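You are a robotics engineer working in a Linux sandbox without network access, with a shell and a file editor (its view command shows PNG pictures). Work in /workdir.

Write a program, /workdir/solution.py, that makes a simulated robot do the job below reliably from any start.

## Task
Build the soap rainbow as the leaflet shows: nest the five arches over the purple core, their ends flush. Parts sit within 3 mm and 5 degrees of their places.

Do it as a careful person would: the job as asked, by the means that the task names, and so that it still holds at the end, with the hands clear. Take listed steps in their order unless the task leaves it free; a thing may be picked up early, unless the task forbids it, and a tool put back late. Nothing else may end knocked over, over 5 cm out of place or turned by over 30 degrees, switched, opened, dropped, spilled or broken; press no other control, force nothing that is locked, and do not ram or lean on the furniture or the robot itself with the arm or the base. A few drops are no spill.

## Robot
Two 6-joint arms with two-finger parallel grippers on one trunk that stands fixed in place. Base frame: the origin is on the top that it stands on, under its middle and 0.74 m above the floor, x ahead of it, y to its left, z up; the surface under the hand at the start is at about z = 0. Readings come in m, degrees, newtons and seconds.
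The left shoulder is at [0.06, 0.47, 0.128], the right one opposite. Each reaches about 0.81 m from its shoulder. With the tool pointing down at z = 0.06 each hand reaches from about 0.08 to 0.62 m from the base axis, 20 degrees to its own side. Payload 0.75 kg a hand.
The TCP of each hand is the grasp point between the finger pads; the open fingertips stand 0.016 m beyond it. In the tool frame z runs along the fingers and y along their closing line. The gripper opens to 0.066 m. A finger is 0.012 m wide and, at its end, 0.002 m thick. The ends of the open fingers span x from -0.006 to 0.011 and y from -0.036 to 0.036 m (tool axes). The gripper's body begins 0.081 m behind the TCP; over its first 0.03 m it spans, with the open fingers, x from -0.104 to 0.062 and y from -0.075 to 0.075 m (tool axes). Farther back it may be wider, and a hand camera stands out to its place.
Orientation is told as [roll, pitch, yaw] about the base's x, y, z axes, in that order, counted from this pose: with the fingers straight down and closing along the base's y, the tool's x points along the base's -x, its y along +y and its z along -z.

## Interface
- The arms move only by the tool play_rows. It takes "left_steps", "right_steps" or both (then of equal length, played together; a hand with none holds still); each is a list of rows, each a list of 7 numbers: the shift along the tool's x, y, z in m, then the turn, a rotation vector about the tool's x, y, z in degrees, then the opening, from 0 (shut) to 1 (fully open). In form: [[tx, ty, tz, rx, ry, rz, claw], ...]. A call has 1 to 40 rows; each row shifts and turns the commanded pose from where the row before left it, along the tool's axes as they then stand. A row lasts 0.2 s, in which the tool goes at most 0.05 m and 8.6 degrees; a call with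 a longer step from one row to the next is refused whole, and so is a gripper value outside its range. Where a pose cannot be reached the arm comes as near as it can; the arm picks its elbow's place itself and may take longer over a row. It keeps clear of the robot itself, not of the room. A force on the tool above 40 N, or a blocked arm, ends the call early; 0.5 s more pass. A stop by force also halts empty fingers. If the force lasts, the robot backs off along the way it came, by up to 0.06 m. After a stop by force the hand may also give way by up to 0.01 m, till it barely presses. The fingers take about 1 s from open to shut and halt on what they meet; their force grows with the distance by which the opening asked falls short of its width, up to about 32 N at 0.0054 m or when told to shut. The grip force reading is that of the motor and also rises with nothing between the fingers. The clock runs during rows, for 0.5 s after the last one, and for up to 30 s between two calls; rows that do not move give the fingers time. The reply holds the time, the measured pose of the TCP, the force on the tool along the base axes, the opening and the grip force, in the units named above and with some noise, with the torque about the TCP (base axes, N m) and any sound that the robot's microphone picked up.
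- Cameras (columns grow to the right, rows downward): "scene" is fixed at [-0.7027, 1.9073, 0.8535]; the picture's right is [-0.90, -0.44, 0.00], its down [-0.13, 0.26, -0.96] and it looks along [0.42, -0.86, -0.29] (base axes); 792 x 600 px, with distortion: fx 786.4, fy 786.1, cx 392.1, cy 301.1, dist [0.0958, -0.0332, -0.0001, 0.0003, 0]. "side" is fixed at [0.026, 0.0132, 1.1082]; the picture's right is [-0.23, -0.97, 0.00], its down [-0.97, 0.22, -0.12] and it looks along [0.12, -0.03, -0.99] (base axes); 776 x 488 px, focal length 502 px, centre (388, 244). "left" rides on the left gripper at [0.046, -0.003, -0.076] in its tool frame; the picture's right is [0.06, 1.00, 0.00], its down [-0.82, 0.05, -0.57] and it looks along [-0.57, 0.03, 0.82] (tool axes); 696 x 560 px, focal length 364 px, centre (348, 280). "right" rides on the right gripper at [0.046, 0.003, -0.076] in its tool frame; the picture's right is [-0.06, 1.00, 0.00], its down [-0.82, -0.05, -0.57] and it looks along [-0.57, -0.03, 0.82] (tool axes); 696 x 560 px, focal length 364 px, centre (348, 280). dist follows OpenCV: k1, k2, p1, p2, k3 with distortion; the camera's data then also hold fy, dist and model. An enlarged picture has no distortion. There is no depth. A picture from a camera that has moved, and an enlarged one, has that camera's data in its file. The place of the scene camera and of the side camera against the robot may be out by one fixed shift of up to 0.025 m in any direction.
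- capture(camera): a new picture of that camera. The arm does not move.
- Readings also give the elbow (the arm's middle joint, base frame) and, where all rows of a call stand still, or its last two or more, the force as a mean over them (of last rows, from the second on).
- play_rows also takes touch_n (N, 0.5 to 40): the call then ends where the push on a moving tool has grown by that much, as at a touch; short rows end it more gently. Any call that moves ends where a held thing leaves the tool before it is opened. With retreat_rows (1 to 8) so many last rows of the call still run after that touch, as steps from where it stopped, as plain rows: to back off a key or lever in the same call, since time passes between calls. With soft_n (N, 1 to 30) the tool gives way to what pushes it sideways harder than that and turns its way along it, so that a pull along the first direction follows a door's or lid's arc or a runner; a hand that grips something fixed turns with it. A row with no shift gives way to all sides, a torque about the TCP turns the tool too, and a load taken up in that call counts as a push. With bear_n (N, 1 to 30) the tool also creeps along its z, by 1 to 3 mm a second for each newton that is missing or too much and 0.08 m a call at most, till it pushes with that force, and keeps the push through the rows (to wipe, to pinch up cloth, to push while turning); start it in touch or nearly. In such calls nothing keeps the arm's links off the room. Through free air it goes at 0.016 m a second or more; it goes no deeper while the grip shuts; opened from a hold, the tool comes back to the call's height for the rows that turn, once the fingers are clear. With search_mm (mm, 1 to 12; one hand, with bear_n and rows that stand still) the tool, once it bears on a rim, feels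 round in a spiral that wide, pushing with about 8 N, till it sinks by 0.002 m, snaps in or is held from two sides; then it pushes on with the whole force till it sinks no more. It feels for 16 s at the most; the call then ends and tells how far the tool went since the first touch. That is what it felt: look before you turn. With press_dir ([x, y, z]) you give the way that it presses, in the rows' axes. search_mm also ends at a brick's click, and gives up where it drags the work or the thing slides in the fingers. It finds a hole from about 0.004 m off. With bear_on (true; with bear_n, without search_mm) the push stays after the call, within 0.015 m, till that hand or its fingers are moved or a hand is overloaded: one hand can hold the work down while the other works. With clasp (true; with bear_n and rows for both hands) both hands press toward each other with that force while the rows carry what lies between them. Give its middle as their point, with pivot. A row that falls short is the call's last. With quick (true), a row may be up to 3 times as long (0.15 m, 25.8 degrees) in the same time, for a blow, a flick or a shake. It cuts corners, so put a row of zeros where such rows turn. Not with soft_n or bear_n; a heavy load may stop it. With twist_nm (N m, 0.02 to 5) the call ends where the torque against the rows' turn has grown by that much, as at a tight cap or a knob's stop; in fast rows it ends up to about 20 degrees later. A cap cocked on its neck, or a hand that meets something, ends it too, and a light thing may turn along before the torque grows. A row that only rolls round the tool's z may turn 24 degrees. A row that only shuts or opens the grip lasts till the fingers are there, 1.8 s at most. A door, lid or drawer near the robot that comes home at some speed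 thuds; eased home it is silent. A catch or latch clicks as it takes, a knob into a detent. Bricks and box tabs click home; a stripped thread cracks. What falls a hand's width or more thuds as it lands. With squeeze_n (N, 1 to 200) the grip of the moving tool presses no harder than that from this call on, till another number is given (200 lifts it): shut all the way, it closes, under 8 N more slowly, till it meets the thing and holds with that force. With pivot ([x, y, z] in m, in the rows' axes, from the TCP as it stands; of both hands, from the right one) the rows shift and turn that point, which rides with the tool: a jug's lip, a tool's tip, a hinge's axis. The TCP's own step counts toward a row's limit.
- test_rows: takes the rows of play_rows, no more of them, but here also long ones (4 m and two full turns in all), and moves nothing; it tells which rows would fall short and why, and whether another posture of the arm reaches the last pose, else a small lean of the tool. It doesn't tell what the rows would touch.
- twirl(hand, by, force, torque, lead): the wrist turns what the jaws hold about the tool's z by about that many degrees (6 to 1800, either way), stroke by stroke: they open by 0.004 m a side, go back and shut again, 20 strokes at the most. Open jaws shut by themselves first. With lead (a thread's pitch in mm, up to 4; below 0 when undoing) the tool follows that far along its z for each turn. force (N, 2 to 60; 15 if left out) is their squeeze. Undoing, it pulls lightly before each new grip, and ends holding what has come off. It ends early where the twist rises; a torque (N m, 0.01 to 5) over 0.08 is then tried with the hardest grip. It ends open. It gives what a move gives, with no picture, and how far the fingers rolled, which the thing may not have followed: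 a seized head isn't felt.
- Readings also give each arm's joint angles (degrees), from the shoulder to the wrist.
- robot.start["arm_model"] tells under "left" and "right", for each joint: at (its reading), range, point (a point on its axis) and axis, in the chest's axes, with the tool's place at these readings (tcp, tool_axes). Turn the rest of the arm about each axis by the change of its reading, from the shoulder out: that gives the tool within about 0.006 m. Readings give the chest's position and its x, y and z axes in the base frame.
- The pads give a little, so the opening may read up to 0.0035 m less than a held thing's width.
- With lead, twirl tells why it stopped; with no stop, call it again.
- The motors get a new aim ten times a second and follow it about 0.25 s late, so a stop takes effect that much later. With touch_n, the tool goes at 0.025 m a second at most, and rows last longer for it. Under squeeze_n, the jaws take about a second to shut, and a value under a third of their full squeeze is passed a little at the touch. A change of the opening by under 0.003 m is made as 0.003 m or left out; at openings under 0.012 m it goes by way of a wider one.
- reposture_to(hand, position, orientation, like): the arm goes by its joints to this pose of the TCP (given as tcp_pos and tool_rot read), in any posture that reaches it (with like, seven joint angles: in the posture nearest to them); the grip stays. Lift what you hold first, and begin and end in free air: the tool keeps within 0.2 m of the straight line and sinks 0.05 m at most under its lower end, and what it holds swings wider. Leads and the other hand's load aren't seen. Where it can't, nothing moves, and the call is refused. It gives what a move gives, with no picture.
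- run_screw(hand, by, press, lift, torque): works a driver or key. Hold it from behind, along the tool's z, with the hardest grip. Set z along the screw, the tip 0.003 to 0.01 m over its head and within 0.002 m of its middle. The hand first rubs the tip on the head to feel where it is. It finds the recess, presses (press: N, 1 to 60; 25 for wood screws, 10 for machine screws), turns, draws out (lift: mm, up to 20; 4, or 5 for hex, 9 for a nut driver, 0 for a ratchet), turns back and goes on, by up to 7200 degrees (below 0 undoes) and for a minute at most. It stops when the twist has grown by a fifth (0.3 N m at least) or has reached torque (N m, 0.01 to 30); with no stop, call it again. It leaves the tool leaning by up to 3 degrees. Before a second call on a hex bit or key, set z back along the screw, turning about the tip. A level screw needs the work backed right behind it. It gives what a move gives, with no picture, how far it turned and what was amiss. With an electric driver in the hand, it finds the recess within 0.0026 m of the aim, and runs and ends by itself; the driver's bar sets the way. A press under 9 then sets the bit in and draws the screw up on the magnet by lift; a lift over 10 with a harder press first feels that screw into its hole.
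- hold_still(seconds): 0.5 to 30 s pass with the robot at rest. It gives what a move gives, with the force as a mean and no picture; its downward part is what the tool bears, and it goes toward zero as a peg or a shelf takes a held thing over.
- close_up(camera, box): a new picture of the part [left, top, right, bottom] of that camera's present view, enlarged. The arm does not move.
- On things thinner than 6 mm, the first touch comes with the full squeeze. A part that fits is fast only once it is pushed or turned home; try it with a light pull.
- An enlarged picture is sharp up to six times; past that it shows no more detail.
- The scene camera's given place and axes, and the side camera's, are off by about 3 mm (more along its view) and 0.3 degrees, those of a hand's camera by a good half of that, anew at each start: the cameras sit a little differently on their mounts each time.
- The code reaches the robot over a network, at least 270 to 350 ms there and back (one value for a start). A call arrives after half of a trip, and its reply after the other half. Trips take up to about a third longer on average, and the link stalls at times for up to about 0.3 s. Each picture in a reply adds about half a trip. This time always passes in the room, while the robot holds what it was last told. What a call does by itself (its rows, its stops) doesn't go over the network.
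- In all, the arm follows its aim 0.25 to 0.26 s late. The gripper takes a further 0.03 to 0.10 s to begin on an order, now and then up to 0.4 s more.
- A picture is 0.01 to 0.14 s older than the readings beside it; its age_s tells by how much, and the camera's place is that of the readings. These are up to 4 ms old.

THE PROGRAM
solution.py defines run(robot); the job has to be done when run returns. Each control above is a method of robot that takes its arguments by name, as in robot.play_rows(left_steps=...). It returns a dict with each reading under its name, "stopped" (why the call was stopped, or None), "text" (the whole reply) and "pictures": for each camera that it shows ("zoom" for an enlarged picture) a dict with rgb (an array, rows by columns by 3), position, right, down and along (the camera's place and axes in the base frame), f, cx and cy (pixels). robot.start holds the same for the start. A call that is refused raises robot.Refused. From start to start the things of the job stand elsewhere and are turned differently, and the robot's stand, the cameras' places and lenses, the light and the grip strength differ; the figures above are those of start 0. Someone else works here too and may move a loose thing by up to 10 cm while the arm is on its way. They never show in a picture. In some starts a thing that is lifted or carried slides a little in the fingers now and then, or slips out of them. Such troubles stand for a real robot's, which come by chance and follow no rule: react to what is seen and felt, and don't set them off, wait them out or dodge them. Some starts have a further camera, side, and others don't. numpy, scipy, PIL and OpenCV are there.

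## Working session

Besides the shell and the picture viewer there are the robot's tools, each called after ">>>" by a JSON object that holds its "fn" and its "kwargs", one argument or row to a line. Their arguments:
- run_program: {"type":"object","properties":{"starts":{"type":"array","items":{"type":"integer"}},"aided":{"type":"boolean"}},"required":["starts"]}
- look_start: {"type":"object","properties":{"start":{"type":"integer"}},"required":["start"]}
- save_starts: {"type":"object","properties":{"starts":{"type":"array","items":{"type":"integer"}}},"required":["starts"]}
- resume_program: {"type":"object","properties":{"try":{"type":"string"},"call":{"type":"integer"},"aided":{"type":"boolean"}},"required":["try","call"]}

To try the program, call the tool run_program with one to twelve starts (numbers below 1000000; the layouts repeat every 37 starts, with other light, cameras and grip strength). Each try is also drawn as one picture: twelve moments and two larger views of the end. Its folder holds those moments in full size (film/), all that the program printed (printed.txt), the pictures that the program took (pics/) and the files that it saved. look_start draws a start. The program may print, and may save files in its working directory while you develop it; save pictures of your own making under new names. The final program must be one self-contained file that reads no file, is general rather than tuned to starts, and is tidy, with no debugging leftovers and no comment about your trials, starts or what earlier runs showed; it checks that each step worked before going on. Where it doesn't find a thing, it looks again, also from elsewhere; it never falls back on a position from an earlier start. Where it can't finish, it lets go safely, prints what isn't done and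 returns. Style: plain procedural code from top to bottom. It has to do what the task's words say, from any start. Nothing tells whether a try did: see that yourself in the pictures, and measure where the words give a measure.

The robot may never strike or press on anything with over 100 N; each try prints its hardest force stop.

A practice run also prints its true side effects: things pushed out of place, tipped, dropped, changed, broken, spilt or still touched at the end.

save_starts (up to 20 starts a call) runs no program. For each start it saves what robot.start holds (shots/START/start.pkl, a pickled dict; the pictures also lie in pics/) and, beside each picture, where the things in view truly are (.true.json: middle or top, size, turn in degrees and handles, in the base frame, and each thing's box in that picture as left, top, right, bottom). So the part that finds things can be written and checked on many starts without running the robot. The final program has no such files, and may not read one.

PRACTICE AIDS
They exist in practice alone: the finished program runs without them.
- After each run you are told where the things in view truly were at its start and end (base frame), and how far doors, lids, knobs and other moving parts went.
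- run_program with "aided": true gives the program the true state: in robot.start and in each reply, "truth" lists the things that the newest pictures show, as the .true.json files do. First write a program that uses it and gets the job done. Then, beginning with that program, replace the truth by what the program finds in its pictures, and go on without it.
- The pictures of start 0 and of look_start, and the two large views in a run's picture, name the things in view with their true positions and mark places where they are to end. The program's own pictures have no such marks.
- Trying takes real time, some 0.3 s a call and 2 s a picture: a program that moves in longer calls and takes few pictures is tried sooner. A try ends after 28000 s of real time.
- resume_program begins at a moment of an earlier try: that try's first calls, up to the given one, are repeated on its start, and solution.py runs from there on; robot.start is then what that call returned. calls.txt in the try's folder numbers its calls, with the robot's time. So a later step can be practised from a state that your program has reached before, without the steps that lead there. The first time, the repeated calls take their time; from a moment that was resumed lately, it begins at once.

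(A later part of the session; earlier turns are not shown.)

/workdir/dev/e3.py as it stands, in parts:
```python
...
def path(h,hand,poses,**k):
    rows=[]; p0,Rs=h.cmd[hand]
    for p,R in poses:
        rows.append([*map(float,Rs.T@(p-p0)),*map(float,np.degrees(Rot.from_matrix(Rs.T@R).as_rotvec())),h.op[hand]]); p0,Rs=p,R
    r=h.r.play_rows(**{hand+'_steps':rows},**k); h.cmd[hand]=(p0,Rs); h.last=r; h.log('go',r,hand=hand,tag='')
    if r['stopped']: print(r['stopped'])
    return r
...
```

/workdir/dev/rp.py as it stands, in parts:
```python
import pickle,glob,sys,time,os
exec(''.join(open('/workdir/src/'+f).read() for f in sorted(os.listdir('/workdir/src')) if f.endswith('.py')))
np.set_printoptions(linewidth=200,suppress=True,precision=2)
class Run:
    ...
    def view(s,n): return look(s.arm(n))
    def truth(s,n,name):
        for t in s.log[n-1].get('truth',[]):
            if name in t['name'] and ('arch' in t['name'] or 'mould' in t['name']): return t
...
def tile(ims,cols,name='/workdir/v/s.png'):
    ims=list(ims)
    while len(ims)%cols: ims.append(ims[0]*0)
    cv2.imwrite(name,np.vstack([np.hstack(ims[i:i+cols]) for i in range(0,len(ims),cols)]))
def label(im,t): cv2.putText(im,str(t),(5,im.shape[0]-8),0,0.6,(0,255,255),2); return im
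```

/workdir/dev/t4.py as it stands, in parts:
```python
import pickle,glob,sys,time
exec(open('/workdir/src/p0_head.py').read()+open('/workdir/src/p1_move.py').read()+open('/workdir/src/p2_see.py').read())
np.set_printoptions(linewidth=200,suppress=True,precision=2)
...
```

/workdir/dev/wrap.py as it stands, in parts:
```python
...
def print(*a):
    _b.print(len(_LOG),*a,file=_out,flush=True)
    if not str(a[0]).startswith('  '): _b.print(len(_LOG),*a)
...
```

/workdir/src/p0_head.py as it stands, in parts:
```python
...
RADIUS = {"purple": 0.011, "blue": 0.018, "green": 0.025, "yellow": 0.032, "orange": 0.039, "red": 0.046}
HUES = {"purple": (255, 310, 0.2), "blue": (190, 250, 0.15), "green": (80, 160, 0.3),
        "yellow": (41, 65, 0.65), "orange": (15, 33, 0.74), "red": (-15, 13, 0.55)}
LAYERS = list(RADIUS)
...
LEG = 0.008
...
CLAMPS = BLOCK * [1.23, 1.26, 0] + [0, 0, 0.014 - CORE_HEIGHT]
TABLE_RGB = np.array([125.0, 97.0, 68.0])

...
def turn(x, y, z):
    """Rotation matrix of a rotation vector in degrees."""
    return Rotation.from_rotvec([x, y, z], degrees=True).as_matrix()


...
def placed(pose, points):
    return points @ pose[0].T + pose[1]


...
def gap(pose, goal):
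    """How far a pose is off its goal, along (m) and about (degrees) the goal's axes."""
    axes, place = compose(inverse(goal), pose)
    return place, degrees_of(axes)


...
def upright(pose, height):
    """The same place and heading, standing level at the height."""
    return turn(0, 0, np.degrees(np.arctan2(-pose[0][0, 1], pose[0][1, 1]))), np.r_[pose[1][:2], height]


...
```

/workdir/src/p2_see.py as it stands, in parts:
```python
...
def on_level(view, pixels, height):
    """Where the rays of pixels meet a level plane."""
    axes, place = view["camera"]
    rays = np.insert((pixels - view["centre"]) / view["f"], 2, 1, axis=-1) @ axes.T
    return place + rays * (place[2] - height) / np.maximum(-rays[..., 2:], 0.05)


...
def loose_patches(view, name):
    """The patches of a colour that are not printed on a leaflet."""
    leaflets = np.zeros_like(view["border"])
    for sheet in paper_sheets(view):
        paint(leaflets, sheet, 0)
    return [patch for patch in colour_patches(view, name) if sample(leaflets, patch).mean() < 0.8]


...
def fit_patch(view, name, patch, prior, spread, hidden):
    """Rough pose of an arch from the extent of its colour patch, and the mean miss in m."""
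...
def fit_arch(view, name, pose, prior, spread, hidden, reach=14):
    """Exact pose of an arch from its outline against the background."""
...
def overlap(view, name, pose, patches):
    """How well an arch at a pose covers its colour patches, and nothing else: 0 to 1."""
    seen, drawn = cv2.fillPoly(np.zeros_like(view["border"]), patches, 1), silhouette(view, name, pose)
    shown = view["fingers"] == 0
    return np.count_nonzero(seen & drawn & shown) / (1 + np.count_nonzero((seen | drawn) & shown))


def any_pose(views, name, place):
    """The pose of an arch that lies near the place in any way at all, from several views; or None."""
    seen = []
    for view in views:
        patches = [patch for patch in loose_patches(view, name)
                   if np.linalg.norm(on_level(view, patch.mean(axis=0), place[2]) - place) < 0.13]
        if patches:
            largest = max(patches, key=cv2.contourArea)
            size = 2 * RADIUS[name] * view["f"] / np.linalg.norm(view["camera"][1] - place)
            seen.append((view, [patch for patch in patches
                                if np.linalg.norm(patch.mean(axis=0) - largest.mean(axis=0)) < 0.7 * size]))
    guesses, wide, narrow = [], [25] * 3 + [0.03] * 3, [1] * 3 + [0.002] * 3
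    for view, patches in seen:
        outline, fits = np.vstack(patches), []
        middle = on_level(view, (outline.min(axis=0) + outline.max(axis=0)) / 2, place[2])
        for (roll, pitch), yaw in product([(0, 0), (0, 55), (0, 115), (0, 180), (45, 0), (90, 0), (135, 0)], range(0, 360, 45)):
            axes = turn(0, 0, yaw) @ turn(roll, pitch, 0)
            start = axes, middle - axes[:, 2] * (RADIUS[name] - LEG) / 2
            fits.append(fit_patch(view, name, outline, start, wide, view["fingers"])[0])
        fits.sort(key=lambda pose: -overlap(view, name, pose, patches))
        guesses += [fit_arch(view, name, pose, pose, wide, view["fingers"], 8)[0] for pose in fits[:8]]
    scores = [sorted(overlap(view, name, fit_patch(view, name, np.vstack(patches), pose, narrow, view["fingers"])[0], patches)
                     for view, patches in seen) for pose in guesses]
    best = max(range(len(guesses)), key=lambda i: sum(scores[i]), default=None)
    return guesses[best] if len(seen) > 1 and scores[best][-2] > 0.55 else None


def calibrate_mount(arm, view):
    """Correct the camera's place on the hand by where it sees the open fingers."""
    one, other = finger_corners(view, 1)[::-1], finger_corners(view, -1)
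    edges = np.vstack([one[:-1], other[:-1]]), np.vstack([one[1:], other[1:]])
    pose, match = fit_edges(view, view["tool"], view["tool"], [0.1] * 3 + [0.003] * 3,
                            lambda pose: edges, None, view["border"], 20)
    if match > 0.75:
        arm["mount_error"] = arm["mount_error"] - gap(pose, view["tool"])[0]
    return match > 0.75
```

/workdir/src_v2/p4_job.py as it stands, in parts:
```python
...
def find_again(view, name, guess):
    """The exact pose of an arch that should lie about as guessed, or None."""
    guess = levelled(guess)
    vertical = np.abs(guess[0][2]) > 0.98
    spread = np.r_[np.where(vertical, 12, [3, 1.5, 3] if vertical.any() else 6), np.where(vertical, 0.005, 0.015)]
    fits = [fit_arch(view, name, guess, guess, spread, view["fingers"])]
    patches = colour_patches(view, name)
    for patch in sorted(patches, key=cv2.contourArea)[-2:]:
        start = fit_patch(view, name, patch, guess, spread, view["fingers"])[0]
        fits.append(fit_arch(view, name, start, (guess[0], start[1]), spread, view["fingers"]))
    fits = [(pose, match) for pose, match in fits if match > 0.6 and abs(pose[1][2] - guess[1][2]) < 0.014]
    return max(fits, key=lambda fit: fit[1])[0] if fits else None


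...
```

View /workdir/v/s.png

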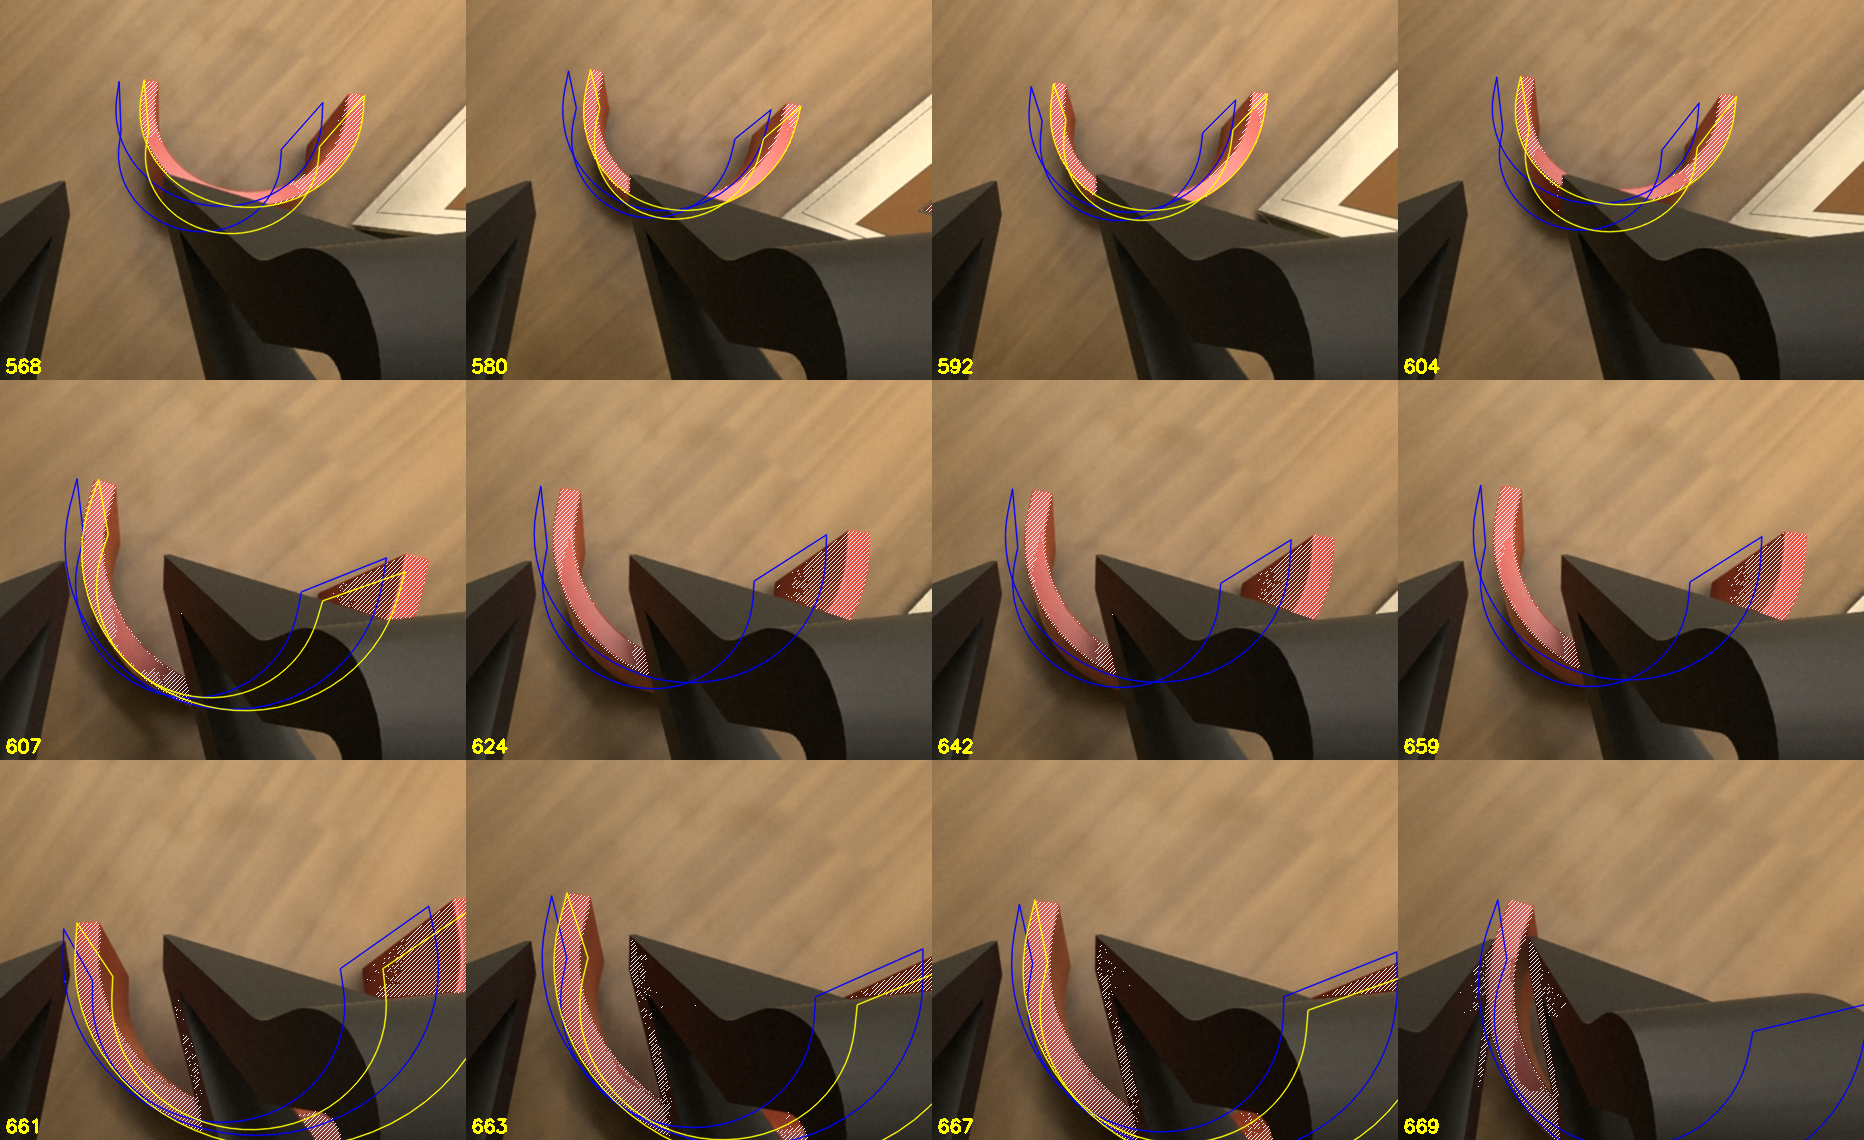

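```bash
cd /workdir && cat > dev/a1.py <<'EOF'
exec(open('/workdir/dev/rp.py').read())
r=Run('014_start20')
ims=[]
for n in (669,568,39,424):
    v=r.view(n); im=np.clip(v['rgb']*2.2,0,255).astype(np.uint8)[...,::-1].copy(); print(v['opening'])
    c=cv2.findContours(v['fingers'],cv2.RETR_LIST,cv2.CHAIN_APPROX_NONE)[0]; cv2.drawContours(im,c,-1,(0,255,0))
    for x in range(0,696,50): cv2.line(im,(x,240),(x,250),(255,0,0))
    for y in range(200,560,50): cv2.line(im,(340,y),(350,y),(255,0,0))
    ims.append(label(im[150:400],n))
tile(ims,2)
EOF
python3 dev/a1.py
```

```text
0.0086
0.026
0.0352
0.0448
```

View /workdir/v/s.png

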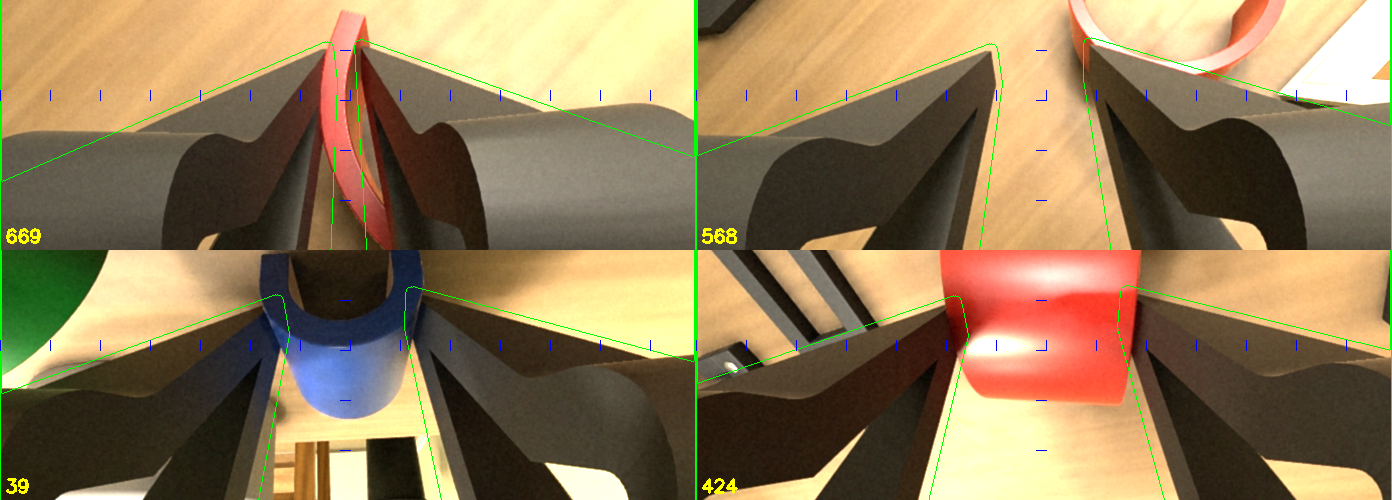

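```bash
cd /workdir && python3 - <<'EOF'
p=open('src/p2_see.py').read()
p=open('src/p0_head.py').read()
p=p.replace('"red": (-15, 13, 0.55)','"red": (-15, 14, 0.4)'); open('src/p0_head.py','w').write(p)
p=open('src/p4_job.py').read()
p=p.replace('''    fits = [fit_arch(view, name, guess, guess, spread, view["fingers"])]
''','''    fits = [fit_arch(view, name, guess, guess, spread, view["fingers"], reach) for reach in (12, 30)]
''')
open('src/p4_job.py','w').write(p)
EOF
sed -i "s#exec(''.join(open('/workdir/src/'+f).read() for f in sorted(os.listdir('/workdir/src')) if f.endswith('.py')))#SRC='/workdir/'+os.environ.get('SRC','src')+'/'\nexec(''.join(open(SRC+f).read() for f in sorted(os.listdir(SRC)) if f.endswith('.py')))#" dev/rp.py
cat > dev/r_again.py <<'EOF'
exec(open('/workdir/dev/rp.py').read())
import re
rng=np.random.default_rng(0); res=[]
for d in sorted(glob.glob('/workdir/runs/'+sys.argv[1]+'_*')):
    r=Run(os.path.basename(d))
    for l in open(d+'/dev.txt'):
        m=re.match(r'(\d+)\s+again (\w+)',l)
        if not m: continue
        n,name=int(m[1]),m[2]; t=r.truth(n,name)
        if t is None or t['tilt'] not in(0,90): continue
        v=r.view(n); R=turn(0,0,t['yaw'])@turn(t['tilt'],0,0)
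        pose=R,np.array(t['centre'])-R[:,2]*(RADIUS[name]-LEG)/2
        out=[]
        for k in range(3):
            g=turn(0,0,rng.normal()*3)@R,pose[1]+rng.normal(size=3)*[.003,.003,.0015]
            f=find_again(v,name,g)
            if f: out.append(np.r_[gap(f,pose)[0]*1e3,gap(f,pose)[1]])
        sp=np.ptp(out,axis=0) if out else np.zeros(6)
        res.append((len(out),sp,np.mean(out,0) if out else np.zeros(6)))
        if len(out)<3 or sp[:3].max()>1.5 or sp[3:].max()>2.5: print(d[-8:],n,name,len(out),sp.round(1))
print(len(res),'fails',sum(3-a for a,_,_ in res),'median spread',np.median([b for _,b,_ in res],0),'p90',np.percentile([b for _,b,_ in res],90,axis=0),'rms',np.sqrt(np.mean([c**2 for *_,c in res],0)))
EOF
(SRC=src_v2 python3 dev/r_again.py 014 > /tmp/o1 &  python3 dev/r_again.py 014 > /tmp/o2; wait); tail -32 /tmp/o1; echo; cat /tmp/o2
```

```text
_start20 212 blue 2 [0.  0.  0.1 0.  0.1 0. ]
_start20 568 red 0 [0. 0. 0. 0. 0. 0.]
_start20 580 red 3 [ 0.3  0.8  2.   4.5 17.8  0.7]
_start20 592 red 3 [ 3.2 10.   5.1  2.8  2.1  6.8]
_start20 604 red 2 [ 7.3 16.  12.6  3.1 11.7  3.8]
_start20 607 red 3 [0.3 0.2 0.4 1.3 4.5 1.5]
_start20 621 red 0 [0. 0. 0. 0. 0. 0.]
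_start20 624 red 2 [0.3 0.3 0.1 0.4 2.4 0.6]
_start20 638 red 0 [0. 0. 0. 0. 0. 0.]
_start20 642 red 1 [0. 0. 0. 0. 0. 0.]
_start20 656 red 0 [0. 0. 0. 0. 0. 0.]
_start20 659 red 1 [0. 0. 0. 0. 0. 0.]
_start20 661 red 3 [ 0.8  1.8  0.7  2.  11.7  2.6]
_start20 663 red 3 [0.2 3.1 0.3 2.  1.7 2.1]
_start20 667 red 3 [0.6 1.9 0.3 0.9 1.7 1.7]
_start20 684 red 3 [ 3.3 11.   4.   4.9  4.6  5.9]
202 fails 19 median spread [0.   0.01 0.01 0.01 0.03 0.01] p90 [0.03 0.04 0.09 0.15 0.19 0.04] rms [3.13 2.74 2.08 1.   1.56 1.23]

_start20 209 blue 3 [0.  0.1 0.6 0.5 8.  0. ]
_start20 607 red 2 [0.  0.1 0.1 0.1 0.1 0.1]
_start20 624 red 3 [ 1.2  8.3  6.8 10.1  5.   1.6]
_start20 642 red 3 [0.1 8.2 1.9 0.8 3.5 0.5]
_start20 659 red 2 [0.  0.1 0.  0.  0.  0.1]
_start20 665 red 3 [0.7 4.  0.4 0.6 1.4 1.3]
_start20 667 red 3 [1.2 3.2 0.4 1.2 0.6 3. ]
_start20 687 red 3 [4.5 5.3 2.9 1.3 0.3 2.3]
202 fails 2 median spread [0.   0.01 0.01 0.02 0.04 0.01] p90 [0.03 0.08 0.07 0.14 0.16 0.05] rms [3.61 2.98 2.02 0.71 1.37 1.59]
```

```bash
cd /workdir && cat > dev/r_any.py <<'EOF'
exec(open('/workdir/dev/rp.py').read())
import re
for d in sorted(x for a in sys.argv[1:] for x in glob.glob('/workdir/runs/'+a)):
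    r=Run(os.path.basename(d)); k=0
    for l in open(d+'/dev.txt'):
        m=re.match(r'(\d+)\s+any (\w+)',l)
        if not m: continue
        k+=1
        if d.endswith('26') and k>3: continue
        n,name=int(m[1]),m[2]; c=[x for x in r.caps if n-5<=x<=n]
        t=next((r.truth(x,name) for x in c if r.truth(x,name)),None)
        if t is None: continue
        t0=time.time(); f=any_pose([r.view(x) for x in c],name,np.r_[t['centre'][:2],0.03]+[.01,-.01,0])
        print(d[-11:],n,name,t['yaw'],t['tilt'],f and ((placed(f,np.array([0,0,(RADIUS[name]-LEG)/2]))-t['centre'])*1e3).round(),f and 'yaw %.0f tilt %.0f'%(np.degrees(np.arctan2(f[0][1,0],f[0][0,0])),np.degrees(np.arccos(f[0][2,2]))),round(time.time()-t0,1),flush=True)
EOF
(python3 dev/r_any.py 014_start20 > /tmp/o1 &  python3 dev/r_any.py '014_start[247]' 014_start26 > /tmp/o2; wait); cat /tmp/o1 /tmp/o2
```

```text
014_start20 207 blue -89.0 0 [-5. -5.  9.] yaw 87 tilt 113 1.1
014_start20 438 red 1.0 0 [14. -4.  3.] yaw -1 tilt 4 1.0
014_start20 488 red -33.0 169 [15. -9.  0.] yaw -35 tilt 166 1.0
014_start20 514 red -33.0 169 [ 7. -2.  2.] yaw -34 tilt 161 1.0
014_start20 543 red -33.0 169 [11. -8.  2.] yaw 145 tilt 166 1.1
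014_start20 577 red 33.0 90 [14. -1.  5.] yaw 32 tilt 87 1.0
014_start20 589 red 33.0 90 [13. -1.  4.] yaw 32 tilt 87 1.0
014_start20 601 red 33.0 90 [13. -1.  4.] yaw 32 tilt 87 1.1
014_start20 618 red 33.0 90 [13. -1.  4.] yaw 32 tilt 87 1.2
014_start20 635 red 33.0 90 [13. -1.  4.] yaw 32 tilt 87 1.2
014_start20 653 red 33.0 90 [13. -1.  4.] yaw 32 tilt 87 1.1
014_start20 681 red 25.0 90 [13. -1.  4.] yaw 23 tilt 87 1.2
014_start20 698 red 25.0 90 None None 1.1
/014_start2 64 green -77.0 0 [ -1. -11.  -7.] yaw -78 tilt 41 1.1
/014_start2 76 green -77.0 0 [ 1. -3. -5.] yaw -75 tilt 17 1.0
/014_start2 179 orange -122.0 20 [ 3.  4. -4.] yaw 60 tilt 21 1.0
/014_start2 256 red 90.0 0 [-3.  1. -6.] yaw -93 tilt 9 0.6
/014_start2 282 red 90.0 0 [-2.  5. -2.] yaw -90 tilt 1 1.0
014_start26 57 blue -22.0 0 [-5.  3. -2.] yaw 162 tilt 41 0.9
014_start26 66 blue -22.0 0 [-4.  4. -1.] yaw 158 tilt 44 0.9
014_start26 75 blue -22.0 0 [-3.  2. -4.] yaw -22 tilt 3 0.9
/014_start4 184 orange -81.0 0 [ 1.  2. -7.] yaw 98 tilt 1 1.0
/014_start7 94 green -142.0 0 [ 3.  7. -2.] yaw 36 tilt 55 1.1
/014_start7 148 green 90.0 7 [-5.  1. -1.] yaw -89 tilt 8 1.1
```

```bash
cd /workdir && python3 - <<'EOF'
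p=open('src/p2_see.py').read()
old=p[p.index('def any_pose('):p.index('def calibrate_mount(')]
new='''def patches_near(view, name, place):
    """The largest patch of a colour near a place, and those right beside it."""
    patches = [patch for patch in loose_patches(view, name)
               if np.linalg.norm(on_level(view, patch.mean(axis=0), place[2]) - place) < 0.13]
    largest = max(patches, key=cv2.contourArea, default=None)
    size = 2 * RADIUS[name] * view["f"] / np.linalg.norm(view["camera"][1] - place)
    return [patch for patch in patches if np.linalg.norm(patch.mean(axis=0) - largest.mean(axis=0)) < 0.9 * size]


def any_pose(views, name, place):
    """The pose of an arch that lies near the place in any way at all, from several views; or None."""
    seen = [(view, patches) for view in views for patches in [patches_near(view, name, place)] if patches]
    if len(seen) < 2:
        return None
    guesses, wide, narrow = [], [25] * 3 + [0.03] * 3, [1.5] * 3 + [0.005] * 3
    for view, patches in seen:
        outline, fits = np.vstack(patches), []
        middle = on_level(view, (outline.min(axis=0) + outline.max(axis=0)) / 2, place[2])
        for (roll, pitch), yaw in product(LIES, range(0, 360, 45)):
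            axes = turn(0, 0, yaw) @ turn(roll, pitch, 0)
            start = axes, middle - axes[:, 2] * (RADIUS[name] - LEG) / 2
            fits.append(fit_patch(view, name, outline, start, wide, view["fingers"])[0])
        fits.sort(key=lambda pose: -overlap(view, name, pose, patches))
        fits = [fit_arch(view, name, pose, pose, wide, view["fingers"], 8)[0] for pose in fits[:8]]
        guesses += fits + [upright(pose, pose[1][2]) for pose in fits[:3]]
    results = []
    for guess in guesses:
        scores, places = [], []
        for view, patches in seen:
            pose = fit_patch(view, name, np.vstack(patches), guess, narrow, view["fingers"])[0]
            pose, match = fit_arch(view, name, pose, guess, narrow, view["fingers"], 8)
            scores.append(match + overlap(view, name, pose, patches))
            places.append(pose[1])
        if sorted(scores)[-2] > 1.1:
            square = np.abs(guess[0][2]).max() > 0.99
            results.append((sum(scores) + 0.1 * square, (guess[0], np.average(places, axis=0, weights=np.power(scores, 4)))))
    return max(results, key=lambda result: result[0])[1] if results else None


'''
p=p.replace(old,new); open('src/p2_see.py','w').write(p)
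p=open('src/p0_head.py').read()
p=p.replace('TABLE_RGB =','LIES = [(0, 0), (0, 55), (0, 115), (0, 180), (45, 0), (90, 0), (135, 0)]\nTABLE_RGB ='); open('src/p0_head.py','w').write(p)
EOF
(python3 dev/r_any.py 014_start20 > /tmp/o1 &  python3 dev/r_any.py '014_start[247]' 014_start26 > /tmp/o2; wait); cat /tmp/o1 /tmp/o2
```

```text
014_start20 207 blue -89.0 0 [ 1. -0.  2.] yaw 89 tilt 0 2.2
014_start20 438 red 1.0 0 [ 8. -1.  5.] yaw -179 tilt 0 2.6
014_start20 488 red -33.0 169 [ 7. -1.  4.] yaw 147 tilt 169 2.5
014_start20 514 red -33.0 169 [8. 0. 3.] yaw 145 tilt 166 2.5
014_start20 543 red -33.0 169 [ 9. -3.  4.] yaw 145 tilt 166 2.4
014_start20 577 red 33.0 90 [ 3. -1.  2.] yaw 32 tilt 87 2.3
014_start20 589 red 33.0 90 [ 6. -2.  1.] yaw 32 tilt 87 2.4
014_start20 601 red 33.0 90 [ 5. -3.  1.] yaw 32 tilt 88 2.5
014_start20 618 red 33.0 90 [ 5. -3.  1.] yaw 32 tilt 87 2.5
014_start20 635 red 33.0 90 [ 4. -3.  1.] yaw 32 tilt 87 2.5
014_start20 653 red 33.0 90 [ 4. -3.  1.] yaw 32 tilt 87 2.4
014_start20 681 red 25.0 90 [ 5. -3.  1.] yaw 23 tilt 88 2.4
014_start20 698 red 25.0 90 [ 0. -2. -1.] yaw 24 tilt 88 2.2
/014_start2 64 green -77.0 0 [-2. -2. -6.] yaw -76 tilt 0 2.2
/014_start2 76 green -77.0 0 [-2. -0. -4.] yaw 104 tilt 2 2.2
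/014_start2 179 orange -122.0 20 [ 1.  2. -2.] yaw 55 tilt 21 2.7
/014_start2 256 red 90.0 0 [-5.  1. -4.] yaw 87 tilt 0 1.4
/014_start2 282 red 90.0 0 [-2.  1. -3.] yaw -90 tilt 7 2.3
014_start26 57 blue -22.0 0 [-1.  2. -2.] yaw -24 tilt 0 2.0
014_start26 66 blue -22.0 0 [-1.  3. -1.] yaw 157 tilt 0 2.0
014_start26 75 blue -22.0 0 [-1.  3. -2.] yaw -23 tilt 0 2.0
/014_start4 184 orange -81.0 0 [-1.  1. -3.] yaw 98 tilt 0 2.3
/014_start7 94 green -142.0 0 [-1.  2. -0.] yaw 37 tilt 0 2.3
/014_start7 148 green 90.0 7 [-2.  1. -1.] yaw -93 tilt 8 2.2
```

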